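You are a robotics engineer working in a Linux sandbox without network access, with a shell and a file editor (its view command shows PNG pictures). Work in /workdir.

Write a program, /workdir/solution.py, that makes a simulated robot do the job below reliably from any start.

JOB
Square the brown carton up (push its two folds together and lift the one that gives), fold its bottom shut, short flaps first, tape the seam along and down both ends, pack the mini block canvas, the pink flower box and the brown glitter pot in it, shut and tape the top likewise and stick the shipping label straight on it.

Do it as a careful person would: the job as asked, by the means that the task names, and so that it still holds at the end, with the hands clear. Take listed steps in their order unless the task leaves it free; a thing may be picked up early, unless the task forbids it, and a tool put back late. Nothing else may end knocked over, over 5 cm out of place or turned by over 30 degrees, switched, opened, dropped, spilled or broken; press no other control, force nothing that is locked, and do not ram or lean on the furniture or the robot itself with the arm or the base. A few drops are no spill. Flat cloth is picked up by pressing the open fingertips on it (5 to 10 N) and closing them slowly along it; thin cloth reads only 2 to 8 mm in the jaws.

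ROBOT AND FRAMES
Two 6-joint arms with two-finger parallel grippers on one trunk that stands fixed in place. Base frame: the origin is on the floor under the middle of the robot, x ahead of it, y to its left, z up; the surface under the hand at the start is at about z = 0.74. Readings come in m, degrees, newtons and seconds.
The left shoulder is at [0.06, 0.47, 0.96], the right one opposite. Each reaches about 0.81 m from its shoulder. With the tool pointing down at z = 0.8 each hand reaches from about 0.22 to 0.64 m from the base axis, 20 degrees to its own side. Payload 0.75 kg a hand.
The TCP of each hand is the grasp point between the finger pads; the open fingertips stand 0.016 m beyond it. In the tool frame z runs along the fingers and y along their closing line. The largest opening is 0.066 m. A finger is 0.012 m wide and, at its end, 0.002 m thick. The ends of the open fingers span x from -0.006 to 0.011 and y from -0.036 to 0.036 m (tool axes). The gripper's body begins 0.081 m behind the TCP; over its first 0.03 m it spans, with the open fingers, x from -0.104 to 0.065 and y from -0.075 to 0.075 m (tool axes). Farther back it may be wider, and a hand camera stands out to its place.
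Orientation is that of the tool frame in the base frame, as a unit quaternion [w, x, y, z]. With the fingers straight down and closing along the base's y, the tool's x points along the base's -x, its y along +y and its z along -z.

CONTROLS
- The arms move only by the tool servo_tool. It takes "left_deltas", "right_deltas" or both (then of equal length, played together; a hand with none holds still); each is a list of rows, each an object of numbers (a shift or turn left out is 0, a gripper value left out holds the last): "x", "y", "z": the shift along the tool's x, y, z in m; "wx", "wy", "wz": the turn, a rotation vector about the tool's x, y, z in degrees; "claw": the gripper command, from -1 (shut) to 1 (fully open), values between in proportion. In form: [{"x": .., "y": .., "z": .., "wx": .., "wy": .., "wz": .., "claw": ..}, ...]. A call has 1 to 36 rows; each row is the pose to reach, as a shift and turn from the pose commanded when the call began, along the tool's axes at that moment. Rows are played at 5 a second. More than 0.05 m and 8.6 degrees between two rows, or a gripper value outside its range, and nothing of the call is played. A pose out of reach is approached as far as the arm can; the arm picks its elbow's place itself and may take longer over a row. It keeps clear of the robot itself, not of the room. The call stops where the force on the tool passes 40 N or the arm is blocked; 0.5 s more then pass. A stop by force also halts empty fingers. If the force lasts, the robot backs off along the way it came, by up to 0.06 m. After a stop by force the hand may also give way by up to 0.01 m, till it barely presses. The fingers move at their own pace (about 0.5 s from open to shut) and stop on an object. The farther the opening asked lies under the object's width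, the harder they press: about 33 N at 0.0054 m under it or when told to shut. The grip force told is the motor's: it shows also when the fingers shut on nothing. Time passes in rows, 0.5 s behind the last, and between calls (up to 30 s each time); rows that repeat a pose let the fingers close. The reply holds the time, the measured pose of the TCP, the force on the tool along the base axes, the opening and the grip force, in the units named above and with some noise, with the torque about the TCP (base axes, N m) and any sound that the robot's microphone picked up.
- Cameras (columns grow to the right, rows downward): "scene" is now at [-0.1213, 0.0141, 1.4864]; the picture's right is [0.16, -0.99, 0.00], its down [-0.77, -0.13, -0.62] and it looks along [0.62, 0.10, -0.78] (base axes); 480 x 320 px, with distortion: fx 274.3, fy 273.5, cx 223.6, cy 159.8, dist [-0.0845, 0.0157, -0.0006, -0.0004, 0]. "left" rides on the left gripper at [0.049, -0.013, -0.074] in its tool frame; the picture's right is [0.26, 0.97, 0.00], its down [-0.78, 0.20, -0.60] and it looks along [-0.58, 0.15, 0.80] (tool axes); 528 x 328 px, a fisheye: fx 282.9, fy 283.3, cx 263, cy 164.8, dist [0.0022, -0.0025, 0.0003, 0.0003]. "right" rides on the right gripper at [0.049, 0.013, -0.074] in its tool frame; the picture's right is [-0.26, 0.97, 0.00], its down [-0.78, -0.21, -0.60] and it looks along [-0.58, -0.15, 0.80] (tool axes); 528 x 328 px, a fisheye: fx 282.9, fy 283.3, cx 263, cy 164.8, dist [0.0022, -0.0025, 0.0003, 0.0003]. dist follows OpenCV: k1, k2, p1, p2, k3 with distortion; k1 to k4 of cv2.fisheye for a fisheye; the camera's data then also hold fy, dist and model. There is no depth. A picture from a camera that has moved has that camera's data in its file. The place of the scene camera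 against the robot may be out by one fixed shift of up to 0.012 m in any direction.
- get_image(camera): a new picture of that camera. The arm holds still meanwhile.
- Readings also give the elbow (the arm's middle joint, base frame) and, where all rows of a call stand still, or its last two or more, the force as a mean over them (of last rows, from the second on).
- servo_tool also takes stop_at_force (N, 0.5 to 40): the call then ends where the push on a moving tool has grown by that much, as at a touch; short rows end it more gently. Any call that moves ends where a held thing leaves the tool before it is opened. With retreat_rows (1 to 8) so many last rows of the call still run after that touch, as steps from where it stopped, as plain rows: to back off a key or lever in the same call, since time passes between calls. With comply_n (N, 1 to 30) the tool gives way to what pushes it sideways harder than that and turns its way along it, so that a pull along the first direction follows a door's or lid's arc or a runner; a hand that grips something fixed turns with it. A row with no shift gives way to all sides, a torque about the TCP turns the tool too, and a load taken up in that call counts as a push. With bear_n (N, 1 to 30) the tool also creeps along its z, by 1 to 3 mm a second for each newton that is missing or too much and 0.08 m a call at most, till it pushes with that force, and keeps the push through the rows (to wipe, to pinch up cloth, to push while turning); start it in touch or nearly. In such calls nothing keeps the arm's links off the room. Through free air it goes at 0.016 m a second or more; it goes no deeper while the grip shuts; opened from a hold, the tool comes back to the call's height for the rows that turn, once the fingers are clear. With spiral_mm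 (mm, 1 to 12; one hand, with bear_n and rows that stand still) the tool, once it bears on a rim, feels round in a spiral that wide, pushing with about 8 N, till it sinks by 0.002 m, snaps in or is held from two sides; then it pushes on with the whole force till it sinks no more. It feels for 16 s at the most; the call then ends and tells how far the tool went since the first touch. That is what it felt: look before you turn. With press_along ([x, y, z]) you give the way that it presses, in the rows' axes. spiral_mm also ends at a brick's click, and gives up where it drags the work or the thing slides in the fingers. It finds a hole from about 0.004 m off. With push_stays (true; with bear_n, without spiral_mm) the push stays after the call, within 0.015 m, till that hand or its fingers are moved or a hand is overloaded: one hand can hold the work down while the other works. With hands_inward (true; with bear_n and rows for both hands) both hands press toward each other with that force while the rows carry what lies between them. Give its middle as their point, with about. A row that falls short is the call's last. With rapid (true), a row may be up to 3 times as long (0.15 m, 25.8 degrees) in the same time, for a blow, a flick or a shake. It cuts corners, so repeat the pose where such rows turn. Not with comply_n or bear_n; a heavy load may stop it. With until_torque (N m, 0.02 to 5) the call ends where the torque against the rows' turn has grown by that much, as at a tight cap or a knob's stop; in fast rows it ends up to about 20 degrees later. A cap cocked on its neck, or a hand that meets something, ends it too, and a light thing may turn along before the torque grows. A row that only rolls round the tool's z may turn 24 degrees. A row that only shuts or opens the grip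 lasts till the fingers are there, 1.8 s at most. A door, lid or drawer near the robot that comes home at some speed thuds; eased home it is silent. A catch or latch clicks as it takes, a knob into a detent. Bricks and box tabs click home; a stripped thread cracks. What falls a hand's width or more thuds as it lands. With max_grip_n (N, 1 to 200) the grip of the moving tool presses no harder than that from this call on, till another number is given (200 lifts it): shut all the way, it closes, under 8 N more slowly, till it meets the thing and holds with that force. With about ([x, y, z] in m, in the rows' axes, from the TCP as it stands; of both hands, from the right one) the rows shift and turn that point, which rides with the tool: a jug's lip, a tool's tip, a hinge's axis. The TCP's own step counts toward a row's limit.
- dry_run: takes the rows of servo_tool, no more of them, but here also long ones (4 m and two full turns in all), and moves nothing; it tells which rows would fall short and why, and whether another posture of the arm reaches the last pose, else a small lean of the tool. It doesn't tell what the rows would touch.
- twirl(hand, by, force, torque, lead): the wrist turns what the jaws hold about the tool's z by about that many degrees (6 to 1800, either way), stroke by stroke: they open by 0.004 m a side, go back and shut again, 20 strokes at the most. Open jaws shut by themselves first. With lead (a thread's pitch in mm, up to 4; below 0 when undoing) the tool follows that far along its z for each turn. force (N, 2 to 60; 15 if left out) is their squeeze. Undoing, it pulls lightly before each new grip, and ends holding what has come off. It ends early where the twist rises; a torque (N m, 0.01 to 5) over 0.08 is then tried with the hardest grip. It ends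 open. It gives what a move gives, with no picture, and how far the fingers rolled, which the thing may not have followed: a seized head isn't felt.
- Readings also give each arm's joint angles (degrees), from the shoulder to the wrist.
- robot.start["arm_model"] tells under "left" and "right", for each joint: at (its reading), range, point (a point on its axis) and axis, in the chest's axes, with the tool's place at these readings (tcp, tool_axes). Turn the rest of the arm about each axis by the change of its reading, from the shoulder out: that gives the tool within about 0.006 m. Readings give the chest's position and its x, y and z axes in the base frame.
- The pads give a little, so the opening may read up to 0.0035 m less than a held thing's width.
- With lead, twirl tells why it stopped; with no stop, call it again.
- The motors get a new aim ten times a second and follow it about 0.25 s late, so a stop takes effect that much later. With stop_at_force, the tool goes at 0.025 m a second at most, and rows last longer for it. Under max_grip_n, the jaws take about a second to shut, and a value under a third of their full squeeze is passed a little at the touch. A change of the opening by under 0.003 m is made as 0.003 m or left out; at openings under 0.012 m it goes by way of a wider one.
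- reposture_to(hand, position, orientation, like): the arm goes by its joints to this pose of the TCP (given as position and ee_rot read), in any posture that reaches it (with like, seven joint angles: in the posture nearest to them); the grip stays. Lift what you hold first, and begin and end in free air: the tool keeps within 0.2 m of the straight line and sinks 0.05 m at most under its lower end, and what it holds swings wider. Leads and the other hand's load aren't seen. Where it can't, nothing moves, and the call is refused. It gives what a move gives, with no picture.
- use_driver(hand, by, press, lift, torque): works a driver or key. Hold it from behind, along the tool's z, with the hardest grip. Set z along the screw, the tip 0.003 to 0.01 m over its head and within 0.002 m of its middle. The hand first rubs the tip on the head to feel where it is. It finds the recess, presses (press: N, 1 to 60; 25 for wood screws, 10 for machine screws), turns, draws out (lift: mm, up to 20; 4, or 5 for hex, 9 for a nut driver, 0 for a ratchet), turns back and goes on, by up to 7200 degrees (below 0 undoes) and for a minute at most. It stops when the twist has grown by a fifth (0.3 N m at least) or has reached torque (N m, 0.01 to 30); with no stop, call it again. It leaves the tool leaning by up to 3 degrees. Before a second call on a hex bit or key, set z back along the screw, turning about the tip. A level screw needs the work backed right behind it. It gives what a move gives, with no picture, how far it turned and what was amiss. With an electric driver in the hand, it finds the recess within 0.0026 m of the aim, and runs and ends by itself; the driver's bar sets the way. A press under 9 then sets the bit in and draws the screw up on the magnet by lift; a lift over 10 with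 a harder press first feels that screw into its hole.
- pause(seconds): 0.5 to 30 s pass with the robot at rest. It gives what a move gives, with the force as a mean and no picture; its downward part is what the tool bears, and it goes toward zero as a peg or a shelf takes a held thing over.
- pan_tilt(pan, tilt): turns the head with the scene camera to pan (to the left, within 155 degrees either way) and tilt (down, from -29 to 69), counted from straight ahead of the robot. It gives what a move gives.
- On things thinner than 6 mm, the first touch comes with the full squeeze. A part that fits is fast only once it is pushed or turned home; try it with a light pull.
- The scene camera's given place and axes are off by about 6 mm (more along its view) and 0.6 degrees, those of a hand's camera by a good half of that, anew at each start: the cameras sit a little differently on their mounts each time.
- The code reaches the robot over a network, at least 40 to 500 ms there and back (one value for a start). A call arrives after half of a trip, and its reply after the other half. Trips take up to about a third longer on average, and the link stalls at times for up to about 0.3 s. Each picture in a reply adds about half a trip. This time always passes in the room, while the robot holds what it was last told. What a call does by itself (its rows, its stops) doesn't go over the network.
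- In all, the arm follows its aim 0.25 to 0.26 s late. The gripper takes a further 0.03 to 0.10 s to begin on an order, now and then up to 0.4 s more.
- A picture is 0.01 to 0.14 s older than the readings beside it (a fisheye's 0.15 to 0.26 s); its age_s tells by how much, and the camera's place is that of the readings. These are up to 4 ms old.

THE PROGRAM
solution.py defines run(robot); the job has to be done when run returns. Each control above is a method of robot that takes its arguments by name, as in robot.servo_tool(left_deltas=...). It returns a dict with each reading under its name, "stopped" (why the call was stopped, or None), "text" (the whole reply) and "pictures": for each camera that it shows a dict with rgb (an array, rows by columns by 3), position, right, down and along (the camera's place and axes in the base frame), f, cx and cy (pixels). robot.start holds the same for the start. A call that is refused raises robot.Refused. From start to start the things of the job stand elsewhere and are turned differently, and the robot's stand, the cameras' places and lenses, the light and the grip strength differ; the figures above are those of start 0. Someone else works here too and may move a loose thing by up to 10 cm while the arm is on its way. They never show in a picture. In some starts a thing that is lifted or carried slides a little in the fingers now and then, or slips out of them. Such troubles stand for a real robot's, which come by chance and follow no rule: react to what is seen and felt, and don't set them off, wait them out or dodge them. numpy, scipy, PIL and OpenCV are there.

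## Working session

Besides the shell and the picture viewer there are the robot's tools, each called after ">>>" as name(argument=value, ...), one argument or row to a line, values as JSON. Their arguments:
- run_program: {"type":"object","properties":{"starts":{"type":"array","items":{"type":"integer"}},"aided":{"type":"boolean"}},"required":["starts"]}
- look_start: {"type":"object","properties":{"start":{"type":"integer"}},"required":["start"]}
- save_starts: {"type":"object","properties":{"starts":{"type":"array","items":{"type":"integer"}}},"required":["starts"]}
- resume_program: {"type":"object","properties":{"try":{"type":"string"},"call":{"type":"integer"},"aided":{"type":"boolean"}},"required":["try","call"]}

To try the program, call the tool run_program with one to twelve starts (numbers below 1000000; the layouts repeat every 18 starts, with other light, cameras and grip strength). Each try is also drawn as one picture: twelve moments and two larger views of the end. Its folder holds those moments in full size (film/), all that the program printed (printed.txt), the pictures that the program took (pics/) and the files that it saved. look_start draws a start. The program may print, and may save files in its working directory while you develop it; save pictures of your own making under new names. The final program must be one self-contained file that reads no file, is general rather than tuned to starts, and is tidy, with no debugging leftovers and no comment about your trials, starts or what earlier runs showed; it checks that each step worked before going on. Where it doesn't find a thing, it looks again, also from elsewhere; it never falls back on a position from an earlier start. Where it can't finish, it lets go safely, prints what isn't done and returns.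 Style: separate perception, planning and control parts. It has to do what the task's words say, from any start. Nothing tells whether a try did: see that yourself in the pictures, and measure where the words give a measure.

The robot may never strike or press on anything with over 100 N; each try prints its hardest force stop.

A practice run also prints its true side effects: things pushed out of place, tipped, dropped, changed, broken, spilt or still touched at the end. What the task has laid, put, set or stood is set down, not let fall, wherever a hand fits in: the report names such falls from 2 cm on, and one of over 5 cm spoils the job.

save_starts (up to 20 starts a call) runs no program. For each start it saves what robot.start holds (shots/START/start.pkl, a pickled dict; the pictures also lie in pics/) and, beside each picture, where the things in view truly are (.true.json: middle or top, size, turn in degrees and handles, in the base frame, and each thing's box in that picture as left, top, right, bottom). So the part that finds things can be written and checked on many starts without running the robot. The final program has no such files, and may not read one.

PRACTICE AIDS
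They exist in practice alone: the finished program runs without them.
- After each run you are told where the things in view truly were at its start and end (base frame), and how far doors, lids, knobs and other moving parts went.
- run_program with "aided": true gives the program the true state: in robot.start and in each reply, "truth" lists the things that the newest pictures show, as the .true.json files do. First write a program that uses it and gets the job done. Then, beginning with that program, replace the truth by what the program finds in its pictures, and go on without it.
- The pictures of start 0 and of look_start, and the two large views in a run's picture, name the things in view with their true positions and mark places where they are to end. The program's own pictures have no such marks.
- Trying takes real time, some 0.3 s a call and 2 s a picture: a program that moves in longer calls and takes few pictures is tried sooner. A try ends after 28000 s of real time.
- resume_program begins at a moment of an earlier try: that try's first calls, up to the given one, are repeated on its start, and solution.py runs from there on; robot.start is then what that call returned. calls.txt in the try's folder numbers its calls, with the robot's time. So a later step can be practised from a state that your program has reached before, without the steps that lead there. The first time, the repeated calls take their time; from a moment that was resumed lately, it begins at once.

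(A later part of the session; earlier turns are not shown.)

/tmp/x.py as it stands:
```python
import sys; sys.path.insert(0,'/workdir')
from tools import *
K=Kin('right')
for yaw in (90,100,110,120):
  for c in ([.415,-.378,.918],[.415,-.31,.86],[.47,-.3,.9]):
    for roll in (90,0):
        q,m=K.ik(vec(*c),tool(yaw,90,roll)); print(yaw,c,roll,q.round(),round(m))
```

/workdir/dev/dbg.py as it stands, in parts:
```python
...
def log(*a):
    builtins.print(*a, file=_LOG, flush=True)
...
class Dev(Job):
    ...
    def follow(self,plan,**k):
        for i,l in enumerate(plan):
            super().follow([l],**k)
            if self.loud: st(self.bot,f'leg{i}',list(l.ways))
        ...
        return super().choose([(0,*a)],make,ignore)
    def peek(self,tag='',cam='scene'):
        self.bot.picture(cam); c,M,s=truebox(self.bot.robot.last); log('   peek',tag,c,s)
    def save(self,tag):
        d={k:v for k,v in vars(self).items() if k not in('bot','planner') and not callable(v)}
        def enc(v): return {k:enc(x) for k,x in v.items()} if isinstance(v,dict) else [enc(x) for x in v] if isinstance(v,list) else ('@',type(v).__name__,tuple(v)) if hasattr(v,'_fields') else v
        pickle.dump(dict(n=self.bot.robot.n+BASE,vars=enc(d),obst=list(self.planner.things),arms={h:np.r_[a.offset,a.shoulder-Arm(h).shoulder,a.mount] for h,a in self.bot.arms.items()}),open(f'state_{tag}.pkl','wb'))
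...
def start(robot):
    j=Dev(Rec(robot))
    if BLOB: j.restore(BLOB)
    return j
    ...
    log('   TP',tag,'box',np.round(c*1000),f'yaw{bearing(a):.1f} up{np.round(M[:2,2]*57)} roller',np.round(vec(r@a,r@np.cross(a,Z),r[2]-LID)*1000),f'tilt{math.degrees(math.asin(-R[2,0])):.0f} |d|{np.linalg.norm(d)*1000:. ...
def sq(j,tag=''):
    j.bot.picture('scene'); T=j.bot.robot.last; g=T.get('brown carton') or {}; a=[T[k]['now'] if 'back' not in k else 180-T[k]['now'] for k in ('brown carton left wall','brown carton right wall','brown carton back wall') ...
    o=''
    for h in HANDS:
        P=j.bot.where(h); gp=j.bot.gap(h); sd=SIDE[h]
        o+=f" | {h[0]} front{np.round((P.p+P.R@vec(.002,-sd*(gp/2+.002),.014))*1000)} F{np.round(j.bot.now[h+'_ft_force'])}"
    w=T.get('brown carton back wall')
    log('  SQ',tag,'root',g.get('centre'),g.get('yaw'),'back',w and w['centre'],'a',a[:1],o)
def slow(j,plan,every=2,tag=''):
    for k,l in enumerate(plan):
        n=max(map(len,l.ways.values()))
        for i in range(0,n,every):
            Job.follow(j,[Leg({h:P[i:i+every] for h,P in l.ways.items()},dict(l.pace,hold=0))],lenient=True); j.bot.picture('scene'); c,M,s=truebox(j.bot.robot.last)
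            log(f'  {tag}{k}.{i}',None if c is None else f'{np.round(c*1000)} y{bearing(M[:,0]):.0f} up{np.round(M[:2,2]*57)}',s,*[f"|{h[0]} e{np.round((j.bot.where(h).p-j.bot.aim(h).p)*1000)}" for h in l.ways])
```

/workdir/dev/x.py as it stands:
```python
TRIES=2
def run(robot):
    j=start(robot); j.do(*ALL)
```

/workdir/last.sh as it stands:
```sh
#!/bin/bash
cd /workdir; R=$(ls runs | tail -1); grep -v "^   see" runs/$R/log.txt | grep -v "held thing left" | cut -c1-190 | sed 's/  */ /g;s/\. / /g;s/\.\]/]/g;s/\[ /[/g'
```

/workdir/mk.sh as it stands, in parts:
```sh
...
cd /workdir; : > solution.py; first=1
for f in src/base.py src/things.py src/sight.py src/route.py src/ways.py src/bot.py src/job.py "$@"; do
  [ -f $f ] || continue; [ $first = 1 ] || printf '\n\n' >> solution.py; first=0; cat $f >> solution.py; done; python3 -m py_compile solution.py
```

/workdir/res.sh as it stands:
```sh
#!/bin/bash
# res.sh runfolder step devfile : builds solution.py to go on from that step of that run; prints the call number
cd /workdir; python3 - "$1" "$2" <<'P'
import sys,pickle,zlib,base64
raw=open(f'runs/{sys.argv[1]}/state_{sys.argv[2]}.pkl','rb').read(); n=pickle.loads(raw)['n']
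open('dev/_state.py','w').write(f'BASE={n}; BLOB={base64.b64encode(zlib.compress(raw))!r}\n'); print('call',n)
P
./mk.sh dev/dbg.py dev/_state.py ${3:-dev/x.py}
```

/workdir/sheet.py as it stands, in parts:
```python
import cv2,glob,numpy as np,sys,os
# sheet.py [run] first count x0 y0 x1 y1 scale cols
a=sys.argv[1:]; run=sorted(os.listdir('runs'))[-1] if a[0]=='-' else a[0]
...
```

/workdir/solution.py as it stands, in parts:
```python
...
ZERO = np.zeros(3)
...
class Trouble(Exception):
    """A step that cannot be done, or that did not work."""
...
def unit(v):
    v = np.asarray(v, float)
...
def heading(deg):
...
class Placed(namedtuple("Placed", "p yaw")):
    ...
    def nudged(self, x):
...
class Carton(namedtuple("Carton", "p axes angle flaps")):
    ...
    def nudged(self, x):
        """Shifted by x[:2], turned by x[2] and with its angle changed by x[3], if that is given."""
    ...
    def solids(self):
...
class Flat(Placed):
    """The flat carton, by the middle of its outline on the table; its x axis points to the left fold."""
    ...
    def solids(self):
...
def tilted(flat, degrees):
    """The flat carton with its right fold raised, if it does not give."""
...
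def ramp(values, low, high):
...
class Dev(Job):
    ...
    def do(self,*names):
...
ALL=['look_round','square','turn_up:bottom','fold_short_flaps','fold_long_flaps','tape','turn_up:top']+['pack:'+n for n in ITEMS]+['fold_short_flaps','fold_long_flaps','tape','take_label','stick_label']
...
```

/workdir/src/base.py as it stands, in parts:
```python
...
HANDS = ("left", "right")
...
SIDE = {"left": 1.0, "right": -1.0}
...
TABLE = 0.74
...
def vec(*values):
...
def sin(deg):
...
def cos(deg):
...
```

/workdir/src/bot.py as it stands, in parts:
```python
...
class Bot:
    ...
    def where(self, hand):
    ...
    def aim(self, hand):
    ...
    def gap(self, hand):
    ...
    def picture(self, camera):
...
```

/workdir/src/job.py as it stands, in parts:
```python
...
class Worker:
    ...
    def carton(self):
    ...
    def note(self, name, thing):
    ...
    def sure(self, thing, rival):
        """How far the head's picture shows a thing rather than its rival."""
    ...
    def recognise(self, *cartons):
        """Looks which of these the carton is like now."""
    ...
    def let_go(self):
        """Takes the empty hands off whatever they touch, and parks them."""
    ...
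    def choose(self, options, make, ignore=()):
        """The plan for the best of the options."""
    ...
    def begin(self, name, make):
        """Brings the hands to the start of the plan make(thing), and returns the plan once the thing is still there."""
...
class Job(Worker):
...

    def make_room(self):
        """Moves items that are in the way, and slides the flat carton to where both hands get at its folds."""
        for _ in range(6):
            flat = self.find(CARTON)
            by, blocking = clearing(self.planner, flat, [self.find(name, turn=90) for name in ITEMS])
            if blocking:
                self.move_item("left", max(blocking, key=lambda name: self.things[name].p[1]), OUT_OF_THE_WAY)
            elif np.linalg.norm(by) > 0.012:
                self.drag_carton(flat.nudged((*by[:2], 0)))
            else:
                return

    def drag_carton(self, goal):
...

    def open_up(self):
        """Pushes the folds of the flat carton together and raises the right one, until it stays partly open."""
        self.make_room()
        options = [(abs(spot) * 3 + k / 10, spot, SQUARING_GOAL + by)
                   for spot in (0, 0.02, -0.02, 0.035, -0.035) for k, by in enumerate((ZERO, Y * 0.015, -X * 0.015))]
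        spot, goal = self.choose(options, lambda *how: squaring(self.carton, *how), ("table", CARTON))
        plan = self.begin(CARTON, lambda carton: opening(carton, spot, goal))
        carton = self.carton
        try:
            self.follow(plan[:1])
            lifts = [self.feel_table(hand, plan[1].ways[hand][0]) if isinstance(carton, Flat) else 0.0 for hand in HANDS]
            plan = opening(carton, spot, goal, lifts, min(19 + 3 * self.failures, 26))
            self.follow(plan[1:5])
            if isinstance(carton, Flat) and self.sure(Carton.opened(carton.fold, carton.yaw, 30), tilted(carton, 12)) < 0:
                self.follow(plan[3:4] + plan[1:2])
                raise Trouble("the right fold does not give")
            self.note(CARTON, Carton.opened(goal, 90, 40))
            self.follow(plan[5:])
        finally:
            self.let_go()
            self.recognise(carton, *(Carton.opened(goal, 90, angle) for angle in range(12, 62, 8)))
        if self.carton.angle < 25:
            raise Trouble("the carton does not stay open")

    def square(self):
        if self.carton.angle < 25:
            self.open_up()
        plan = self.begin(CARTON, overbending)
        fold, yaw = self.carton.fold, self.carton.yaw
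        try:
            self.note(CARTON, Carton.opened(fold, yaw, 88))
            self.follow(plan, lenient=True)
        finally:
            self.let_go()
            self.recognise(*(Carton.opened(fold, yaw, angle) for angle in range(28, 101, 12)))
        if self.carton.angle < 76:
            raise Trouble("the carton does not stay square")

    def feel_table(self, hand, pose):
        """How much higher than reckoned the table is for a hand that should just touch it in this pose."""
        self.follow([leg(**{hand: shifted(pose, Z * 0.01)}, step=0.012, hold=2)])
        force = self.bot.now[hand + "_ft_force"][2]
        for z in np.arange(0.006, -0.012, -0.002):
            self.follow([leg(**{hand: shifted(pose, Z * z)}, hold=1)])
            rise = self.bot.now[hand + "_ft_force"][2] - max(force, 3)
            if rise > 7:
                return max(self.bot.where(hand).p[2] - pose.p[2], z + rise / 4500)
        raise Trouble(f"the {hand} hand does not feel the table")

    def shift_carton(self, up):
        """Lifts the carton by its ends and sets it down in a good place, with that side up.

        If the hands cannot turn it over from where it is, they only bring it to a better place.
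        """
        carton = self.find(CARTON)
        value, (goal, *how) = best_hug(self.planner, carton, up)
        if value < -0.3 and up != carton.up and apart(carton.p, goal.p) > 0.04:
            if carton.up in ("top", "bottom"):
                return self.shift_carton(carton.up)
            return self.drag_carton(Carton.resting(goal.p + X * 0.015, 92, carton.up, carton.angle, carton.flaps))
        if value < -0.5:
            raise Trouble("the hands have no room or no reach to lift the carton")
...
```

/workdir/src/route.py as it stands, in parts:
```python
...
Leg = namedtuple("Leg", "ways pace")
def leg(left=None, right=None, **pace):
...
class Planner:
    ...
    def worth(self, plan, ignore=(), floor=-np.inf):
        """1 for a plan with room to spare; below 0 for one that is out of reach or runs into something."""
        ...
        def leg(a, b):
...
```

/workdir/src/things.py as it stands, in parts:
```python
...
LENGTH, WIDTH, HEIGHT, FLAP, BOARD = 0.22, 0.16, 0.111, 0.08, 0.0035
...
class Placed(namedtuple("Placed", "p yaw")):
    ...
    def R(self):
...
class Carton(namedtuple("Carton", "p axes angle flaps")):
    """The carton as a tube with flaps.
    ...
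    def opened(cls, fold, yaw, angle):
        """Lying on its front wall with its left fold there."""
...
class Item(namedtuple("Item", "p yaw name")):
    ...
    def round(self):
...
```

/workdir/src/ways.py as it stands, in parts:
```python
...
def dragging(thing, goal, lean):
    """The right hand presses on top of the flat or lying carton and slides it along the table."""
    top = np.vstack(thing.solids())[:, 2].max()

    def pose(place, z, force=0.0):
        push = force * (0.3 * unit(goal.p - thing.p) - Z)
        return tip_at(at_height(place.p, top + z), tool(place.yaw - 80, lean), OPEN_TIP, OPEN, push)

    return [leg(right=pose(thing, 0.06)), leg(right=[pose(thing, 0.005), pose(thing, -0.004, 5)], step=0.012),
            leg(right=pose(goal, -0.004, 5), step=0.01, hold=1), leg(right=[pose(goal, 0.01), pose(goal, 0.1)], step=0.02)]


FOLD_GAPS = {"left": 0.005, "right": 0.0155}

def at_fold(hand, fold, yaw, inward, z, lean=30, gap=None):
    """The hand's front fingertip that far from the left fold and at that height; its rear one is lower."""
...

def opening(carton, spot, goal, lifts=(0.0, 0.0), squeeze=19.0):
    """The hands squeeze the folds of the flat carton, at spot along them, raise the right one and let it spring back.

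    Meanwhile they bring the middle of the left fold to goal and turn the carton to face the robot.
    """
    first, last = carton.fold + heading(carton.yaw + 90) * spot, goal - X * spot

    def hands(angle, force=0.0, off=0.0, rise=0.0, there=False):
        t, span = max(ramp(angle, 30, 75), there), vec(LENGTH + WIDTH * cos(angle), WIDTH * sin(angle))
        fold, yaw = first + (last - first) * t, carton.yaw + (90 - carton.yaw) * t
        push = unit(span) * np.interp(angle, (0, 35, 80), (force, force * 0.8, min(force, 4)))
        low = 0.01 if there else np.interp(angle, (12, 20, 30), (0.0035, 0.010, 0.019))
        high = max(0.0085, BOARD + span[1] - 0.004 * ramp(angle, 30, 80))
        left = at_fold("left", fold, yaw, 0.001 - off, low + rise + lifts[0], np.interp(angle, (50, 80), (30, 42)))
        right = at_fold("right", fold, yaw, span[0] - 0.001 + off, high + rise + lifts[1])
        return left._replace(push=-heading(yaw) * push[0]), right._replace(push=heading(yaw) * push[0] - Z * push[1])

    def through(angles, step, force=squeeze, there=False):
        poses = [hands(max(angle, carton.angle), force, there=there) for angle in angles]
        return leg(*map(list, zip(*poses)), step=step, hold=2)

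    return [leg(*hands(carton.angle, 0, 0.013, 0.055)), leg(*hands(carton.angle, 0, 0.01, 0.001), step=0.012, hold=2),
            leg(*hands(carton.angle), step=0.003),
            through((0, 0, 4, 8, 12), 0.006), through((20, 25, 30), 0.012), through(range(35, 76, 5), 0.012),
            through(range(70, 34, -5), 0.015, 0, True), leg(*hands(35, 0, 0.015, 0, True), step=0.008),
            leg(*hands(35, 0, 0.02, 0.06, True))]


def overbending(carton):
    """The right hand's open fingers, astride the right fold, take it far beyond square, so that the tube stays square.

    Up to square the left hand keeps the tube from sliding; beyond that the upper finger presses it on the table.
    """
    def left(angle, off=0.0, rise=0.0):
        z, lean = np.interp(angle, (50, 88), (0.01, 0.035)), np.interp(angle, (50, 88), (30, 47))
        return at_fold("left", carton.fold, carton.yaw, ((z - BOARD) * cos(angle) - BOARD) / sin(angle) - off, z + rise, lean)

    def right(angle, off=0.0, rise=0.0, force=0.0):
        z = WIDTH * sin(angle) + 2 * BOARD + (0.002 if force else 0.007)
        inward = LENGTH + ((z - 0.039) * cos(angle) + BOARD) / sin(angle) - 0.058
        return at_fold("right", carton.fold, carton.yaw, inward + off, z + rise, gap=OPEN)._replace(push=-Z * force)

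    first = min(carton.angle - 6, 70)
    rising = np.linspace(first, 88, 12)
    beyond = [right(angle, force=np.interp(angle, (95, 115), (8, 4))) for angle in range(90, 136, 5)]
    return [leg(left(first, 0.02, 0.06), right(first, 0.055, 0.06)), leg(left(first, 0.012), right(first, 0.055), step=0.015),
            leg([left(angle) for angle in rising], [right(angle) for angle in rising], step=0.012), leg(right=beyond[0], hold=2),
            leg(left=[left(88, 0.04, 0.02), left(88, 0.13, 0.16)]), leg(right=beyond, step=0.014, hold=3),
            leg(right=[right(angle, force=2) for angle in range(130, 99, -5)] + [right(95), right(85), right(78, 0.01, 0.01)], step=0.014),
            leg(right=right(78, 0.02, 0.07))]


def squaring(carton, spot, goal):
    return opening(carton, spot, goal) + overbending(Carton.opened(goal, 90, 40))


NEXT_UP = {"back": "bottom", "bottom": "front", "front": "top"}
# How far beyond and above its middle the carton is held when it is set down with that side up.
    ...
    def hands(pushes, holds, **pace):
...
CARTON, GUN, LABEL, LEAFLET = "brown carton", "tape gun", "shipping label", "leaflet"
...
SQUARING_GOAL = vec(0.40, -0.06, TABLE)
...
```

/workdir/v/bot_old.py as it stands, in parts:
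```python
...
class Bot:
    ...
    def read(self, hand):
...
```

View /workdir/v/a.png

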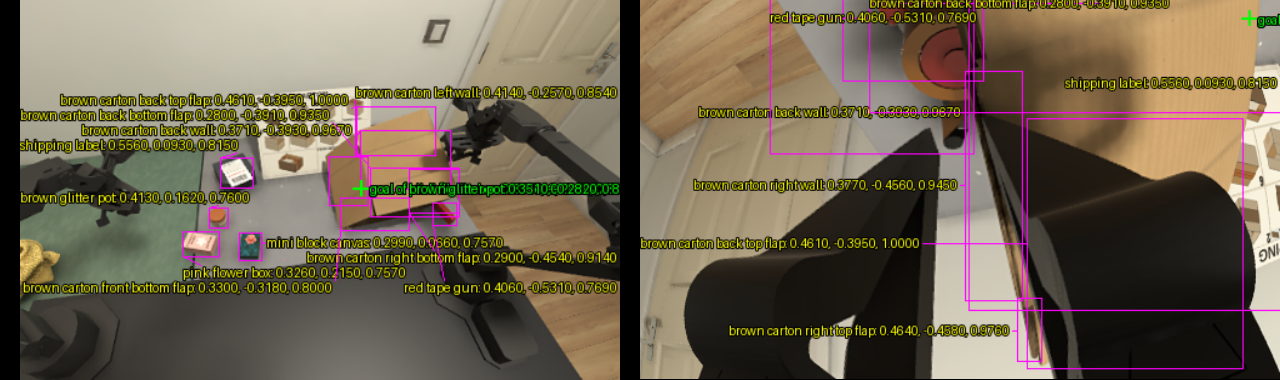

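```bash
cd /workdir && python3 - <<'P'
s=open('src/ways.py').read()
s=s.replace("np.interp(angle, (0, 35, 80), (force, force * 0.8, min(force, 4)))","force * np.interp(angle, (8, 15, 30, 50), (1, 0.65, 0.3, 0.15))")
open('src/ways.py','w').write(s)
s=open('dev/dbg.py').read()
a=s.index('def sq(j'); b=s.index('def slow(')
s=s[:a]+'''def sq(j,tag=''):
    j.bot.picture('scene'); T=j.bot.robot.last; w=T.get('brown carton back wall'); l=T.get('brown carton left wall')
    if not (w and l): return log('  SQ',tag,'unseen')
    H={'right':2*np.array(w['centre'])-w['pivot']-Z*.0035,'left':np.array(l['pivot'])}; o=''
    for h in HANDS:
        P=j.bot.where(h); tip=P.p+P.R@vec(.002,-SIDE[h]*(j.bot.gap(h)/2+.002),.014)
        o+=f" | {h[0]} fold{np.round((H[h]-Z*TABLE)*1000)} tip{np.round((tip-H[h])*1000)} F{np.round(j.bot.now[h+'_ft_force'])}"
    log('  SQ',tag,'a',l['now'],o)
'''+s[b:]
s=s.replace("    def peek(self","""    def make_room(self):
        if BLOB and getattr(self,'roomy',0): return
        super().make_room(); self.roomy=1; self.save('open')
    def peek(self""")
open('dev/dbg.py','w').write(s)
P
cat > dev/x2.py <<'E'
def run(robot):
    j=start(robot); j.make_room(); spot,goal=0,SQUARING_GOAL
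    plan=j.begin(CARTON,lambda c:opening(c,spot,goal)); c=j.carton
    j.follow(plan[:1]); lifts=[j.feel_table(h,plan[1].ways[h][0]) for h in HANDS]; log(np.round(lifts,4))
    plan=opening(c,spot,goal,lifts); j.follow(plan[1:3]); sq(j,'at')
    for k,l in enumerate(plan[3:]):
        n=len(l.ways['left']); ev=(2,1,3,4,1,1)[k]
        for i in range(0,n,ev):
            j.follow([Leg({h:P[i:i+ev] for h,P in l.ways.items()},dict(l.pace,hold=1))]); sq(j,f'{k}.{i}')
        j.bot.picture('right')
E
./res.sh 094_start1 square dev/x2.py
```

```text
call 52
```

>>> resume_program(
  try="094_start1",
  call=52,
  aided=true,
)

```text
start 1: the program ran to its end; ended at 182 s after 84 calls; force stops 0; side effects: order carton back is still touched; picture: runs/095_start1/film.png
truly, at the start (base frame, m): brown carton middle [0.413, -0.122, 0.742], turned -94.0 degrees; mini block canvas middle [0.299, 0.066, 0.757], turned -100.0 degrees; brown carton inside top [0.364, -0.119, 0.823], turned -94.0 degrees; pink flower box middle [0.326, 0.215, 0.757], turned 162.0 degrees; brown glitter pot middle [0.41, 0.093, 0.76], turned -62.0 degrees; shipping label middle [0.556, 0.093, 0.815], turned -69.0 degrees; brown carton left bottom flap middle [0.323, -0.086, 0.748], turned to 0.0 degrees (shut 90.0, open 0.0); brown carton front bottom flap middle [0.317, -0.116, 0.742], turned to 0.0 degrees (shut 90.0, open 0.0); brown carton left wall middle [0.415, -0.092, 0.748], turned to 2.0 degrees (shut 90.0, open 0.0); label feeder middle [0.58, 0.102, 0.777], turned -69.0 degrees; brown carton back bottom flap middle [0.306, -0.275, 0.751], turned to 0.0 degrees (shut 90.0, open 0.0); brown carton back wall middle [0.402, -0.282, 0.751], turned to 178.0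 degrees (shut 90.0, open 0.0); brown carton left top flap middle [0.507, -0.099, 0.748], turned to 0.0 degrees (shut 90.0, open 0.0); brown carton front top flap middle [0.509, -0.129, 0.742], turned to 0.0 degrees (shut 90.0, open 0.0); brown carton back top flap middle [0.498, -0.288, 0.751], turned to 0.0 degrees (shut 90.0, open 0.0); carton leaflet middle [0.667, -0.206, 0.873], turned -90.0 degrees
truly, at the end (base frame, m): brown carton middle [0.395, -0.206, 0.761], turned -91.0 degrees; mini block canvas middle [0.299, 0.066, 0.757], turned -100.0 degrees; brown carton inside top [0.345, -0.191, 0.842], turned -91.0 degrees; pink flower box middle [0.326, 0.215, 0.757], turned 162.0 degrees; brown glitter pot middle [0.415, 0.164, 0.76], turned -83.0 degrees; shipping label middle [0.556, 0.093, 0.815], turned -69.0 degrees; brown carton right wall middle [0.392, -0.373, 0.836], turned to 33.6 degrees (shut 90.0, open 0.0); brown carton left wall middle [0.395, -0.154, 0.8], turned to 33.6 degrees (shut 90.0, open 0.0); brown carton back wall middle [0.393, -0.321, 0.876], turned to 146.4 degrees (shut 90.0, open 0.0); brown carton right top flap middle [0.485, -0.375, 0.836], turned to 0.0 degrees (shut 90.0, open 0.0); brown carton right bottom flap middle [0.3, -0.372, 0.836], turned to -0.0 degrees (shut 90.0, open 0.0); brown carton left top flap middle [0.488, -0.156, 0.8], turned to 0.0 degrees (shut 90.0, open 0.0); brown carton back top flap middle [0.489, -0.322, 0.876], turned to 0.0 degrees (shut 90.0, open 0.0); brown carton left bottom flap middle [0.303, -0.153, 0.8], turned to 0.0 degrees (shut 90.0, open 0.0); brown carton back bottom flap middle [0.297, -0.32, 0.876], turned to 0.0 degrees (shut 90.0, open 0.0); red tape gun middle [0.415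, -0.542, 0.769], turned 13.0 degrees
truly, parts that move: brown carton left bottom flap turns from 90 (shut) to 0 (open) degrees: 0 at the start, 0 to 0 on the way, 0 at the end; brown carton front bottom flap turns from 90 (shut) to 0 (open) degrees: 0 at the start, 0 to 0.3 on the way, 0.3 at the end; brown carton left wall turns from 90 (shut) to 0 (open) degrees: 2 at the start, 2 to 76.8 on the way, 33.6 at the end; brown carton back bottom flap turns from 90 (shut) to 0 (open) degrees: 0 at the start, 0 to 0 on the way, 0 at the end; brown carton back wall turns from 90 (shut) to 0 (open) degrees: 178 at the start, 103.2 to 178 on the way, 146.4 at the end; brown carton left top flap turns from 90 (shut) to 0 (open) degrees: 0 at the start, 0 to 0 on the way, 0 at the end; brown carton front top flap turns from 90 (shut) to 0 (open) degrees: 0 at the start, 0 to 0.5 on the way, 0.5 at the end; brown carton back top flap turns from 90 (shut) to 0 (open) degrees: 0 at the start, 0 to 0 on the way, 0 at the end
```

```bash
cd /workdir && ./last.sh
```

```text
 choose 1.0 [0] 0s
[0.002 0.002]
 SQ at a 2.0 | l fold[392 -178 9] tip[18 161 -2] F[-11 13 8] | r fold[392 -178 10] tip[-7 -222 2] F[5 -4 3]
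 SQ 0.0 a 2.2 | l fold[392 -178 10] tip[21 161 -4] F[-7 31 6] | r fold[392 -177 11] tip[-10 -222 1] F[-0 -21 -3]
 SQ 0.2 a 8.2 | l fold[392 -176 27] tip[22 159 -21] F[-7 30 5] | r fold[392 -176 28] tip[-12 -221 1] F[6 -22 -7]
 SQ 0.4 a 11.7 | l fold[392 -176 37] tip[21 158 -30] F[-10 29 4] | r fold[392 -175 38] tip[-12 -221 1] F[5 -19 -6]
 SQ 1.0 a 19.7 | l fold[392 -170 59] tip[20 153 -50] F[13 -2 -12] | r fold[392 -169 59] tip[-12 -222 -0] F[2 -12 -6]
 SQ 1.1 a 25.9 | l fold[393 -164 76] tip[19 147 -63] F[12 -3 -10] | r fold[394 -165 77] tip[-12 -220 -6] F[-1 -10 -6]
 SQ 1.2 a 31.7 | l fold[393 -158 92] tip[19 141 -76] F[12 -3 -11] | r fold[393 -159 92] tip[-10 -219 -8] F[1 -7 -7]
 SQ 2.0 a 46.1 | l fold[395 -146 124] tip[15 119 -108] F[-10 17 2] | r fold[396 -147 126] tip[-7 -219 -10] F[0 -5 -5]
 SQ 2.3 a 60.4 | l fold[399 -128 150] tip[11 89 -134] F[2 4 4] | r fold[398 -128 150] tip[-2 -221 -8] F[-1 -6 -2]
 SQ 2.6 a 76.8 | l fold[401 -101 169] tip[9 49 -153] F[3 4 2] | r fold[401 -102 170] tip[-1 -219 -10] F[-2 -3 1]
 SQ 3.0 a 52.9 | l fold[397 -153 133] tip[10 101 -125] F[-10 14 3] | r fold[397 -153 133] tip[2 -221 1] F[2 -2 6]
 SQ 3.4 a 33.6 | l fold[395 -191 93] tip[10 136 -85] F[-5 9 3] | r fold[394 -191 94] tip[4 -221 1] F[2 -2 6]
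 SQ 4.0 a 33.3 | l fold[395 -204 92] tip[6 158 -80] F[12 -15 -7] | r fold[395 -204 92] tip[3 -221 4] F[-6 2 1]
 SQ 5.0 a 33.6 | l fold[394 -213 114] tip[7 172 -43] F[11 -13 -6] | r fold[395 -212 116] tip[4 -218 40] F[1 0 -7]
```

```bash
cd /workdir && python3 sheet.py 095_start1 0 6 240 40 400 170 2.4 3 right
```

```text
(no output)
```

View /workdir/v/a.png

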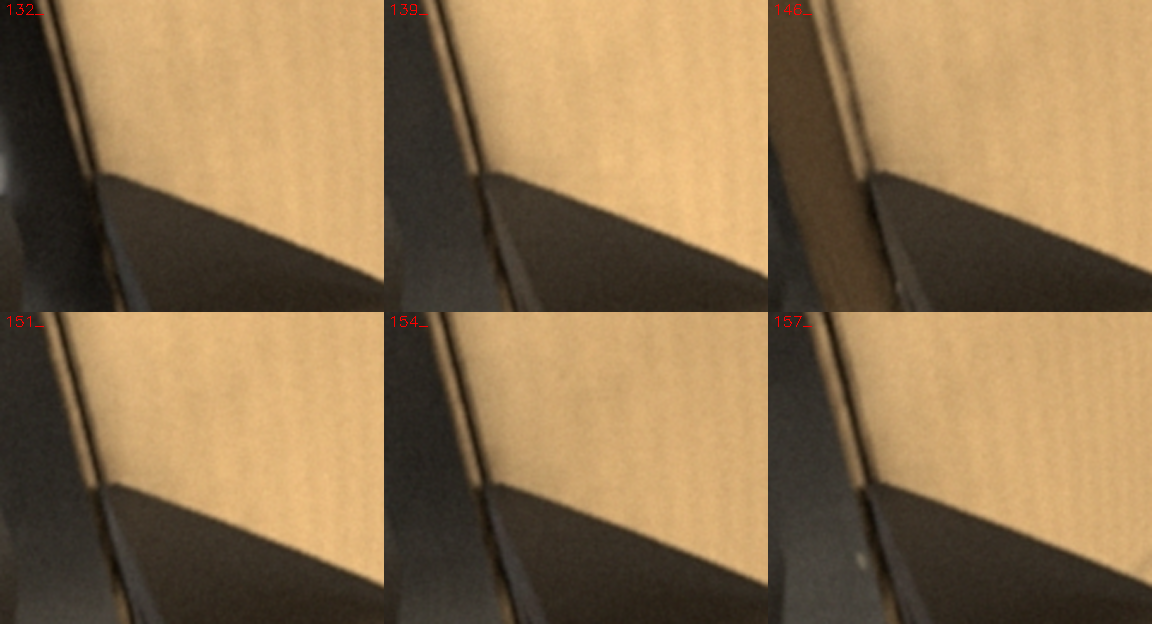

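```bash
cd /workdir && tail -2 runs/095_start1/calls.txt | cut -c1-100; cat > dev/x2.py <<'E'
def run(robot):
    j=start(robot); g=SQUARING_GOAL
    def P(lean,off=0,rise=0): return at_fold('right',g,90,LENGTH+WIDTH*cos(35)+0.015+off,BOARD+WIDTH*sin(35)+.002+rise,lean)
    j.follow([leg(right=P(30),step=.012)]); sq(j,'down')
    for lean in (0,-20,-40):
        j.follow([leg(right=[P(l) for l in (lean+20,lean+10,lean)],step=.012,hold=1)]); j.bot.picture('right')
        j.follow([leg(right=P(lean,.012),step=.006,hold=1)]); sq(j,lean); j.bot.picture('right')
        j.follow([leg(right=P(lean),step=.006)])
E
./res.sh 095_start1 open dev/x2.py
```

```text
135 182.1 s get_image
136 182.2 s get_image
call 84
```

>>> resume_program(
  try="095_start1",
  call=136,
  aided=true,
)

```text
start 1: the program ran to its end; ended at 197 s after 20 calls; force stops 0; side effects: none; picture: runs/096_start1/film.png
truly, at the start (base frame, m): brown carton middle [0.413, -0.122, 0.742], turned -94.0 degrees; mini block canvas middle [0.299, 0.066, 0.757], turned -100.0 degrees; brown carton inside top [0.364, -0.119, 0.823], turned -94.0 degrees; pink flower box middle [0.326, 0.215, 0.757], turned 162.0 degrees; brown glitter pot middle [0.41, 0.093, 0.76], turned -62.0 degrees; shipping label middle [0.556, 0.093, 0.815], turned -69.0 degrees; brown carton left bottom flap middle [0.323, -0.086, 0.748], turned to 0.0 degrees (shut 90.0, open 0.0); brown carton front bottom flap middle [0.317, -0.116, 0.742], turned to 0.0 degrees (shut 90.0, open 0.0); brown carton left wall middle [0.415, -0.092, 0.748], turned to 2.0 degrees (shut 90.0, open 0.0); label feeder middle [0.58, 0.102, 0.777], turned -69.0 degrees; brown carton back bottom flap middle [0.306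, -0.275, 0.751], turned to 0.0 degrees (shut 90.0, open 0.0); brown carton back wall middle [0.402, -0.282, 0.751], turned to 178.0 degrees (shut 90.0, open 0.0); brown carton left top flap middle [0.507, -0.099, 0.748], turned to 0.0 degrees (shut 90.0, open 0.0); brown carton front top flap middle [0.509, -0.129, 0.742], turned to 0.0 degrees (shut 90.0, open 0.0); brown carton back top flap middle [0.498, -0.288, 0.751], turned to 0.0 degrees (shut 90.0, open 0.0); carton leaflet middle [0.667, -0.206, 0.873], turned -90.0 degrees
truly, at the end (base frame, m): brown carton middle [0.399, -0.169, 0.742], turned -92.0 degrees; mini block canvas middle [0.299, 0.066, 0.757], turned -100.0 degrees; brown carton inside top [0.35, -0.167, 0.823], turned -92.0 degrees; pink flower box middle [0.326, 0.215, 0.757], turned 162.0 degrees; brown glitter pot middle [0.415, 0.164, 0.76], turned -83.0 degrees; shipping label middle [0.556, 0.093, 0.815], turned -69.0 degrees; brown carton left wall middle [0.4, -0.134, 0.77], turned to 18.2 degrees (shut 90.0, open 0.0); brown carton back wall middle [0.394, -0.321, 0.796], turned to 161.8 degrees (shut 90.0, open 0.0); red tape gun middle [0.415, -0.542, 0.769], turned 13.0 degrees; brown carton left bottom flap middle [0.308, -0.131, 0.77], turned to -0.0 degrees (shut 90.0, open 0.0); brown carton right bottom flap middle [0.3, -0.352, 0.767], turned to -0.1 degrees (shut 90.0, open 0.0); brown carton back top flap middle [0.49, -0.324, 0.796], turned to 0.0 degrees (shut 90.0, open 0.0); brown carton left top flap middle [0.493, -0.138, 0.77], turned to -0.0 degrees (shut 90.0, open 0.0); brown carton back bottom flap middle [0.298, -0.318, 0.796], turned to 0.0 degrees (shut 90.0, open 0.0); brown carton front bottom flap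 middle [0.303, -0.166, 0.742], turned to 0.3 degrees (shut 90.0, open 0.0); label feeder middle [0.58, 0.102, 0.777], turned -69.0 degrees
truly, parts that move: brown carton left bottom flap turns from 90 (shut) to 0 (open) degrees: 0 at the start, 0 to 0 on the way, -0 at the end; brown carton front bottom flap turns from 90 (shut) to 0 (open) degrees: 0 at the start, 0 to 0.3 on the way, 0.3 at the end; brown carton left wall turns from 90 (shut) to 0 (open) degrees: 2 at the start, 2 to 76.8 on the way, 18.2 at the end; brown carton back bottom flap turns from 90 (shut) to 0 (open) degrees: 0 at the start, 0 to 0 on the way, 0 at the end; brown carton back wall turns from 90 (shut) to 0 (open) degrees: 178 at the start, 103.2 to 178 on the way, 161.8 at the end; brown carton left top flap turns from 90 (shut) to 0 (open) degrees: 0 at the start, 0 to 0 on the way, -0 at the end; brown carton front top flap turns from 90 (shut) to 0 (open) degrees: 0 at the start, 0 to 0.5 on the way, 0.5 at the end; brown carton back top flap turns from 90 (shut) to 0 (open) degrees: 0 at the start, 0 to 0 on the way, 0 at the end
```

```bash
cd /workdir && ./last.sh; python3 sheet.py - 0 6 240 40 400 170 1.6 6 right
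```

```text
 SQ down a 33.7 | l fold[396 -206 93] tip[5 165 -22] F[8 -11 -6] | r fold[396 -206 93] tip[3 -221 3] F[1 -2 4]
 SQ 0 a 18.2 | l fold[398 -211 54] tip[4 170 17] F[9 -12 -5] | r fold[398 -211 55] tip[3 -227 42] F[9 1 -6]
 SQ -20 a 18.2 | l fold[398 -211 54] tip[4 170 17] F[9 -11 -6] | r fold[398 -211 55] tip[2 -227 41] F[9 4 -4]
 SQ -40 a 18.2 | l fold[398 -211 54] tip[4 170 17] F[8 -11 -6] | r fold[398 -211 55] tip[0 -227 40] F[8 5 -5]
```

View /workdir/v/a.png

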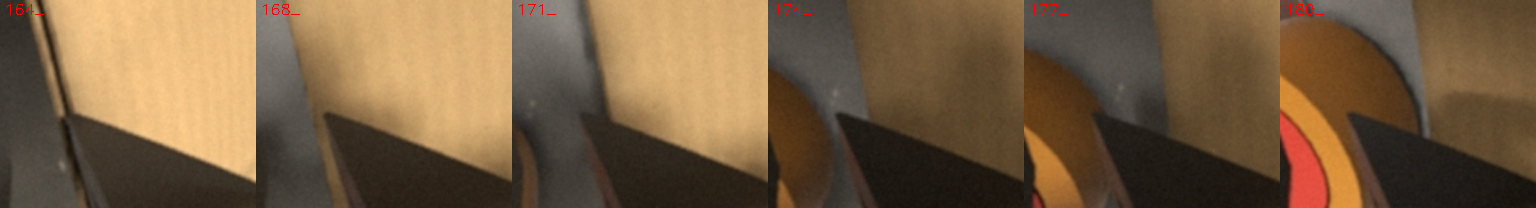

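```bash
cd /workdir
python3 - <<'P'
s=open('src/ways.py').read()
s=s.replace('''    Meanwhile they bring the middle of the left fold to goal and turn the carton to face the robot.
''','''    Meanwhile they bring the middle of the left fold to goal and turn the carton to face the robot.
    On the way back the right hand rolls over, which levers its fingertip out of the card's edge.
''')
s=s.replace('''span[0] - 0.001 + off, high + rise + lifts[1])''','''span[0] - 0.001 + off, high + rise + lifts[1], min(30, angle - 45) if there else 30)''')
s=s.replace('''through(range(70, 34, -5), 0.015, 0, True), leg(*hands(35, 0, 0.015, 0, True), step=0.008),
            leg(*hands(35, 0, 0.02, 0.06, True))]''','''through(range(70, 24, -5), 0.015, 0, True), leg(*hands(25, 0, 0.015, 0, True), step=0.008),
            leg(*hands(25, 0, 0.02, 0.06, True))]''')
s=s.replace('"right": 0.0155}','"right": 0.014}')
s=s.replace("z, lean = np.interp(angle, (50, 88), (0.01, 0.035))","z, lean = np.interp(angle, (35, 88), (0.006, 0.035))")
s=s.replace("inward = LENGTH + ((z - 0.039) * cos(angle) + BOARD) / sin(angle) - 0.058","inward = LENGTH + max(((z - 0.039) * cos(angle) + BOARD) / sin(angle), WIDTH * cos(angle) - 0.015) - 0.058")
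s=s.replace("right(first, 0.055, 0.06)), leg(left(first, 0.012), right(first, 0.055)","right(first, 0.035, 0.06)), leg(left(first, 0.01), right(first, 0.035)")
s=s.replace("first = min(carton.angle - 6, 70)","first = np.clip(carton.angle - 3, 11, 70)")
s=s.replace("np.linspace(first, 88, 12)","np.linspace(first, 88, 15)")
open('src/ways.py','w').write(s)
s=open('src/job.py').read()
s=s.replace("self.carton.angle < 25","self.carton.angle < 9").replace("Carton.opened(goal, 90, 40))","Carton.opened(goal, 90, 25))").replace("range(12, 62, 8)","range(10, 45, 6)")
open('src/job.py','w').write(s)
P
sed -i 's/overbending(Carton.opened(goal, 90, 40))/overbending(Carton.opened(goal, 90, 18))/' src/ways.py
cat > dev/x2.py <<'E'
def run(robot):
    j=start(robot); j.note(CARTON,Carton.opened(SQUARING_GOAL,90,20)); j.let_go(); j.recognise(*(Carton.opened(SQUARING_GOAL,90,a) for a in range(10,45,6)))
    plan=j.begin(CARTON,overbending); log(j.planner.worth(plan,('table',CARTON))); j.follow(plan[:2])
    for k,l in enumerate(plan[2:]):
        n=max(map(len,l.ways.values())); ev=(3,1,2,4,5,1)[k]
        for i in range(0,n,ev):
            j.follow([Leg({h:P[i:i+ev] for h,P in l.ways.items()},dict(l.pace,hold=0))],lenient=True); sq(j,f'{k}.{i}')
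E
python3 - <<'P'
s=open('dev/dbg.py').read()
a=s.index('def sq(j'); b=s.index('def slow(')
s=s[:a]+'''def sq(j,tag=''):
    j.bot.picture('scene'); T=j.bot.robot.last; w=T.get('brown carton back wall'); r=T.get('brown carton'); o=''
    for h in HANDS:
        o+=f" | {h[0]} e{np.round((j.bot.where(h).p-j.bot.aim(h).p)*1000)}"
    log('  SQ',tag,'a',w and round(180-w['now']),r and np.round(np.array(r['centre'])*1000),r and r['yaw'],o)
'''+s[b:]
open('dev/dbg.py','w').write(s)
P
./res.sh 095_start1 open dev/x2.py
```

```text
call 84
```

>>> resume_program(
  try="096_start1",
  call=156,
  aided=true,
)

```text
start 1: the program crashed; ended at 212 s after 9 calls; force stops 1, the hardest at 40 N; side effects: tape gun is still touched; picture: runs/097_start1/film.png
truly, at the start (base frame, m): brown carton middle [0.413, -0.122, 0.742], turned -94.0 degrees; mini block canvas middle [0.299, 0.066, 0.757], turned -100.0 degrees; brown carton inside top [0.364, -0.119, 0.823], turned -94.0 degrees; pink flower box middle [0.326, 0.215, 0.757], turned 162.0 degrees; brown glitter pot middle [0.41, 0.093, 0.76], turned -62.0 degrees; shipping label middle [0.556, 0.093, 0.815], turned -69.0 degrees; brown carton left bottom flap middle [0.323, -0.086, 0.748], turned to 0.0 degrees (shut 90.0, open 0.0); brown carton front bottom flap middle [0.317, -0.116, 0.742], turned to 0.0 degrees (shut 90.0, open 0.0); brown carton left wall middle [0.415, -0.092, 0.748], turned to 2.0 degrees (shut 90.0, open 0.0); label feeder middle [0.58, 0.102, 0.777], turned -69.0 degrees; brown carton back bottom flap middle [0.306, -0.275, 0.751], turned to 0.0 degrees (shut 90.0, open 0.0); brown carton back wall middle [0.402, -0.282, 0.751], turned to 178.0 degrees (shut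 90.0, open 0.0); brown carton left top flap middle [0.507, -0.099, 0.748], turned to 0.0 degrees (shut 90.0, open 0.0); brown carton front top flap middle [0.509, -0.129, 0.742], turned to 0.0 degrees (shut 90.0, open 0.0); brown carton back top flap middle [0.498, -0.288, 0.751], turned to 0.0 degrees (shut 90.0, open 0.0); carton leaflet middle [0.667, -0.206, 0.873], turned -90.0 degrees
truly, at the end (base frame, m): brown carton middle [0.399, -0.169, 0.742], turned -92.0 degrees; mini block canvas middle [0.299, 0.066, 0.757], turned -100.0 degrees; brown carton inside top [0.35, -0.167, 0.823], turned -92.0 degrees; pink flower box middle [0.326, 0.215, 0.757], turned 162.0 degrees; brown glitter pot middle [0.415, 0.164, 0.76], turned -83.0 degrees; shipping label middle [0.556, 0.093, 0.815], turned -69.0 degrees; brown carton right wall middle [0.393, -0.356, 0.767], turned to 18.2 degrees (shut 90.0, open 0.0); brown carton left wall middle [0.4, -0.134, 0.77], turned to 18.2 degrees (shut 90.0, open 0.0); red tape gun middle [0.419, -0.543, 0.772], turned 9.0 degrees; brown carton right top flap middle [0.485, -0.359, 0.767], turned to -0.1 degrees (shut 90.0, open 0.0); brown carton back wall middle [0.394, -0.321, 0.796], turned to 161.8 degrees (shut 90.0, open 0.0); brown carton left top flap middle [0.493, -0.138, 0.77], turned to -0.0 degrees (shut 90.0, open 0.0); brown carton back top flap middle [0.49, -0.324, 0.796], turned to 0.0 degrees (shut 90.0, open 0.0); brown carton right bottom flap middle [0.3, -0.352, 0.767], turned to -0.1 degrees (shut 90.0, open 0.0); brown carton left bottom flap middle [0.308, -0.131, 0.77], turned to -0.0 degrees (shut 90.0, open 0.0); brown carton back bottom flap middle [0.298, -0.318, 0.796], turned to 0.0 degrees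 (shut 90.0, open 0.0)
truly, parts that move: brown carton left bottom flap turns from 90 (shut) to 0 (open) degrees: 0 at the start, 0 to 0 on the way, -0 at the end; brown carton front bottom flap turns from 90 (shut) to 0 (open) degrees: 0 at the start, 0 to 0.3 on the way, 0.3 at the end; brown carton left wall turns from 90 (shut) to 0 (open) degrees: 2 at the start, 2 to 33.8 on the way, 18.2 at the end; brown carton back bottom flap turns from 90 (shut) to 0 (open) degrees: 0 at the start, 0 to 0 on the way, 0 at the end; brown carton back wall turns from 90 (shut) to 0 (open) degrees: 178 at the start, 146.2 to 178 on the way, 161.8 at the end; brown carton left top flap turns from 90 (shut) to 0 (open) degrees: 0 at the start, 0 to 0 on the way, -0 at the end; brown carton front top flap turns from 90 (shut) to 0 (open) degrees: 0 at the start, 0 to 0 on the way, 0 at the end; brown carton back top flap turns from 90 (shut) to 0 (open) degrees: 0 at the start, 0 to 0 on the way, 0 at the end
Traceback (most recent call last):
  File "solution.py", line 2395, in run
    plan=j.begin(CARTON,overbending); log(j.planner.worth(plan,('table',CARTON))); j.follow(plan[:2])
                                                                                   ~~~~~~~~^^^^^^^^^^
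  File "solution.py", line 2336, in follow
    super().follow([l],**k)
    ~~~~~~~~~~~~~~^^^^^^^^^
  File "solution.py", line 1757, in follow
    raise Trouble(f"a hand was stopped ({why})")
<run_path>.Trouble: a hand was stopped (stopped in row 5 (right hand): the force on the tool passed its limit at 40 N (the readings are from after the stop); the commanded pose is now the measured one)
```

```bash
cd /workdir && ./last.sh
```

```text
 recognised n=3 back [0.411 -0.248] 87 a15 err[13 5 -12] 1 tilt30 bw=162 rw=18
-1.0127428243285237
 !! call 9 STOP stopped in row 5 (right hand): the force on the tool passed its limit at 40 N (the readings are from after the
```

```bash
cd /workdir && python3 - <<'P'
s=open('src/ways.py').read()
a=s.index('def opening('); b=s.index('def overbending(')
s=s[:a]+'''def squaring(flat, spot, goal, lifts=(0.0, 0.0), squeeze=19.0):
    """The hands squeeze the folds of the flat carton, at spot along them, and raise the right one.

    Meanwhile they bring the middle of the left fold to goal and turn the carton to face the robot.
    The right hand goes on far beyond square, so that the tube stays square. On the way back it rolls over,
    which levers its fingertip out of the card's edge.
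    """
    first, last = flat.fold + heading(flat.yaw + 90) * spot, goal - X * spot

    def hands(angle, force=0.0, off=0.0, rise=0.0, lean=30):
        t, span = ramp(angle, 30, 80), vec(LENGTH + WIDTH * cos(angle), WIDTH * sin(angle))
        fold, yaw = first + (last - first) * t, flat.yaw + (90 - flat.yaw) * t
        push = unit(span) * force * np.interp(angle, (8, 15, 30, 50), (1, 0.65, 0.35, 0.2))
        low = np.interp(angle, (12, 20, 30), (0.0035, 0.010, 0.019))
        high = max(0.0085, BOARD + span[1] - 0.005 * ramp(angle, 30, 80))
        left = at_fold("left", fold, yaw, 0.001 - off, low + rise + lifts[0], np.interp(angle, (50, 90), (30, 52)))
        right = at_fold("right", fold, yaw, span[0] - 0.001 + off, high + rise + lifts[1], lean)
        along = heading(yaw) * push[0] * ramp(angle, 110, 80)
        return left._replace(push=-along), right._replace(push=along - Z * push[1])

    def raising(angles, step):
        return leg(*map(list, zip(*(hands(angle, squeeze) for angle in angles))), step=step, hold=2)

    return [leg(*hands(0, 0, 0.013, 0.055)), leg(*hands(0, 0, 0.01, 0.001), step=0.012, hold=2), leg(*hands(0), step=0.003),
            raising((0, 0, 4, 8, 12), 0.006), raising((20, 25, 30), 0.012), raising(range(35, 96, 5), 0.012),
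            leg(left=[hands(95, 0, 0.04, 0.02)[0], at_fold("left", last, 90, -0.13, 0.2, 40)]),
            leg(right=[hands(angle, squeeze)[1] for angle in range(100, 137, 4)], step=0.012, hold=3),
            leg(right=[hands(angle, lean=np.interp(angle, (84, 112), (-25, 30)))[1] for angle in range(132, 83, -4)], step=0.012),
            leg(right=[hands(84, 0, 0.006, 0.012, -25)[1], hands(84, 0, 0.01, 0.06, -25)[1]], step=0.01)]


'''+s[b:]
a=s.index('def squaring(carton, spot, goal):'); b=s.index('NEXT_UP =')
s=s[:a]+s[b:]
s=s.replace('def overbending(carton):\n    """The right hand\'s open fingers, astride the right fold, take it far beyond square, so that the tube stays square.','def reopening(carton):\n    """The right hand\'s open fingers, astride the right fold of the partly open tube, take it far beyond square.')
open('src/ways.py','w').write(s)

s=open('src/job.py').read()
a=s.index('    def open_up(self):'); b=s.index('    def feel_table(')
s=s[:a]+'''    def square(self):
        """Squares the carton up, from flat or from where a try has left it."""
        if isinstance(self.carton, Flat):
            self.make_room()
        carton = self.carton
        try:
            self.open_flat() if isinstance(carton, Flat) else self.open_further()
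        finally:
            self.let_go()
            self.recognise(carton, *(Carton.opened(self.carton.fold, 90, angle) for angle in range(10, 101, 10)))
        if self.carton.angle < 76:
            raise Trouble("the carton does not stay square")

    def open_flat(self):
        options = [(abs(spot) * 3 + k / 10, spot, SQUARING_GOAL + by)
                   for spot in (0, 0.02, -0.02, 0.035, -0.035) for k, by in enumerate((ZERO, Y * 0.015, -X * 0.015))]
        spot, goal = self.choose(options, lambda *how: squaring(self.carton, *how), ("table", CARTON))
        plan = self.begin(CARTON, lambda flat: squaring(flat, spot, goal))
        self.follow(plan[:1])
        flat, lifts = self.carton, [self.feel_table(hand, plan[1].ways[hand][0]) for hand in HANDS]
        plan = squaring(flat, spot, goal, lifts, min(19 + 3 * self.failures, 26))
        self.follow(plan[2:5])
        if self.sure(Carton.opened(flat.fold, flat.yaw, 30), tilted(flat, 12)) < 0:
            self.follow(plan[3:4] + plan[1:2])
            raise Trouble("the right fold does not give")
        self.note(CARTON, Carton.opened(goal, 90, 88))
        self.follow(plan[5:])

    def open_further(self):
        if self.planner.worth(reopening(self.carton), ("table", CARTON)) < 0:
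            self.drag_carton(self.carton.nudged((0, 0.06, 0)))
        self.choose([(0,)], lambda: reopening(self.carton), ("table", CARTON))
        plan = self.begin(CARTON, reopening)
        self.note(CARTON, Carton.opened(self.carton.fold, self.carton.yaw, 88))
        self.follow(plan, lenient=True)

'''+s[b:]
open('src/job.py','w').write(s)
s=open('src/ways.py').read()
s=s.replace("    top = np.vstack(thing.solids())[:, 2].max()\n","    top = np.vstack(thing.solids())[:, 2].max() if thing.angle > 60 else TABLE + Flat.HIGH\n")
open('src/ways.py','w').write(s)
P
cat > dev/x2.py <<'E'
TRIES=2
def run(robot):
    j=start(robot); j.note(CARTON,Carton.opened(SQUARING_GOAL,90,20)); j.let_go(); j.recognise(*(Carton.opened(SQUARING_GOAL,90,a) for a in range(10,45,6)))
    j.do(*ALL[1:])
E
./res.sh 095_start1 open dev/x2.py; sed -i 's/^BASE=84/BASE=156/' solution.py
```

```text
call 84
```

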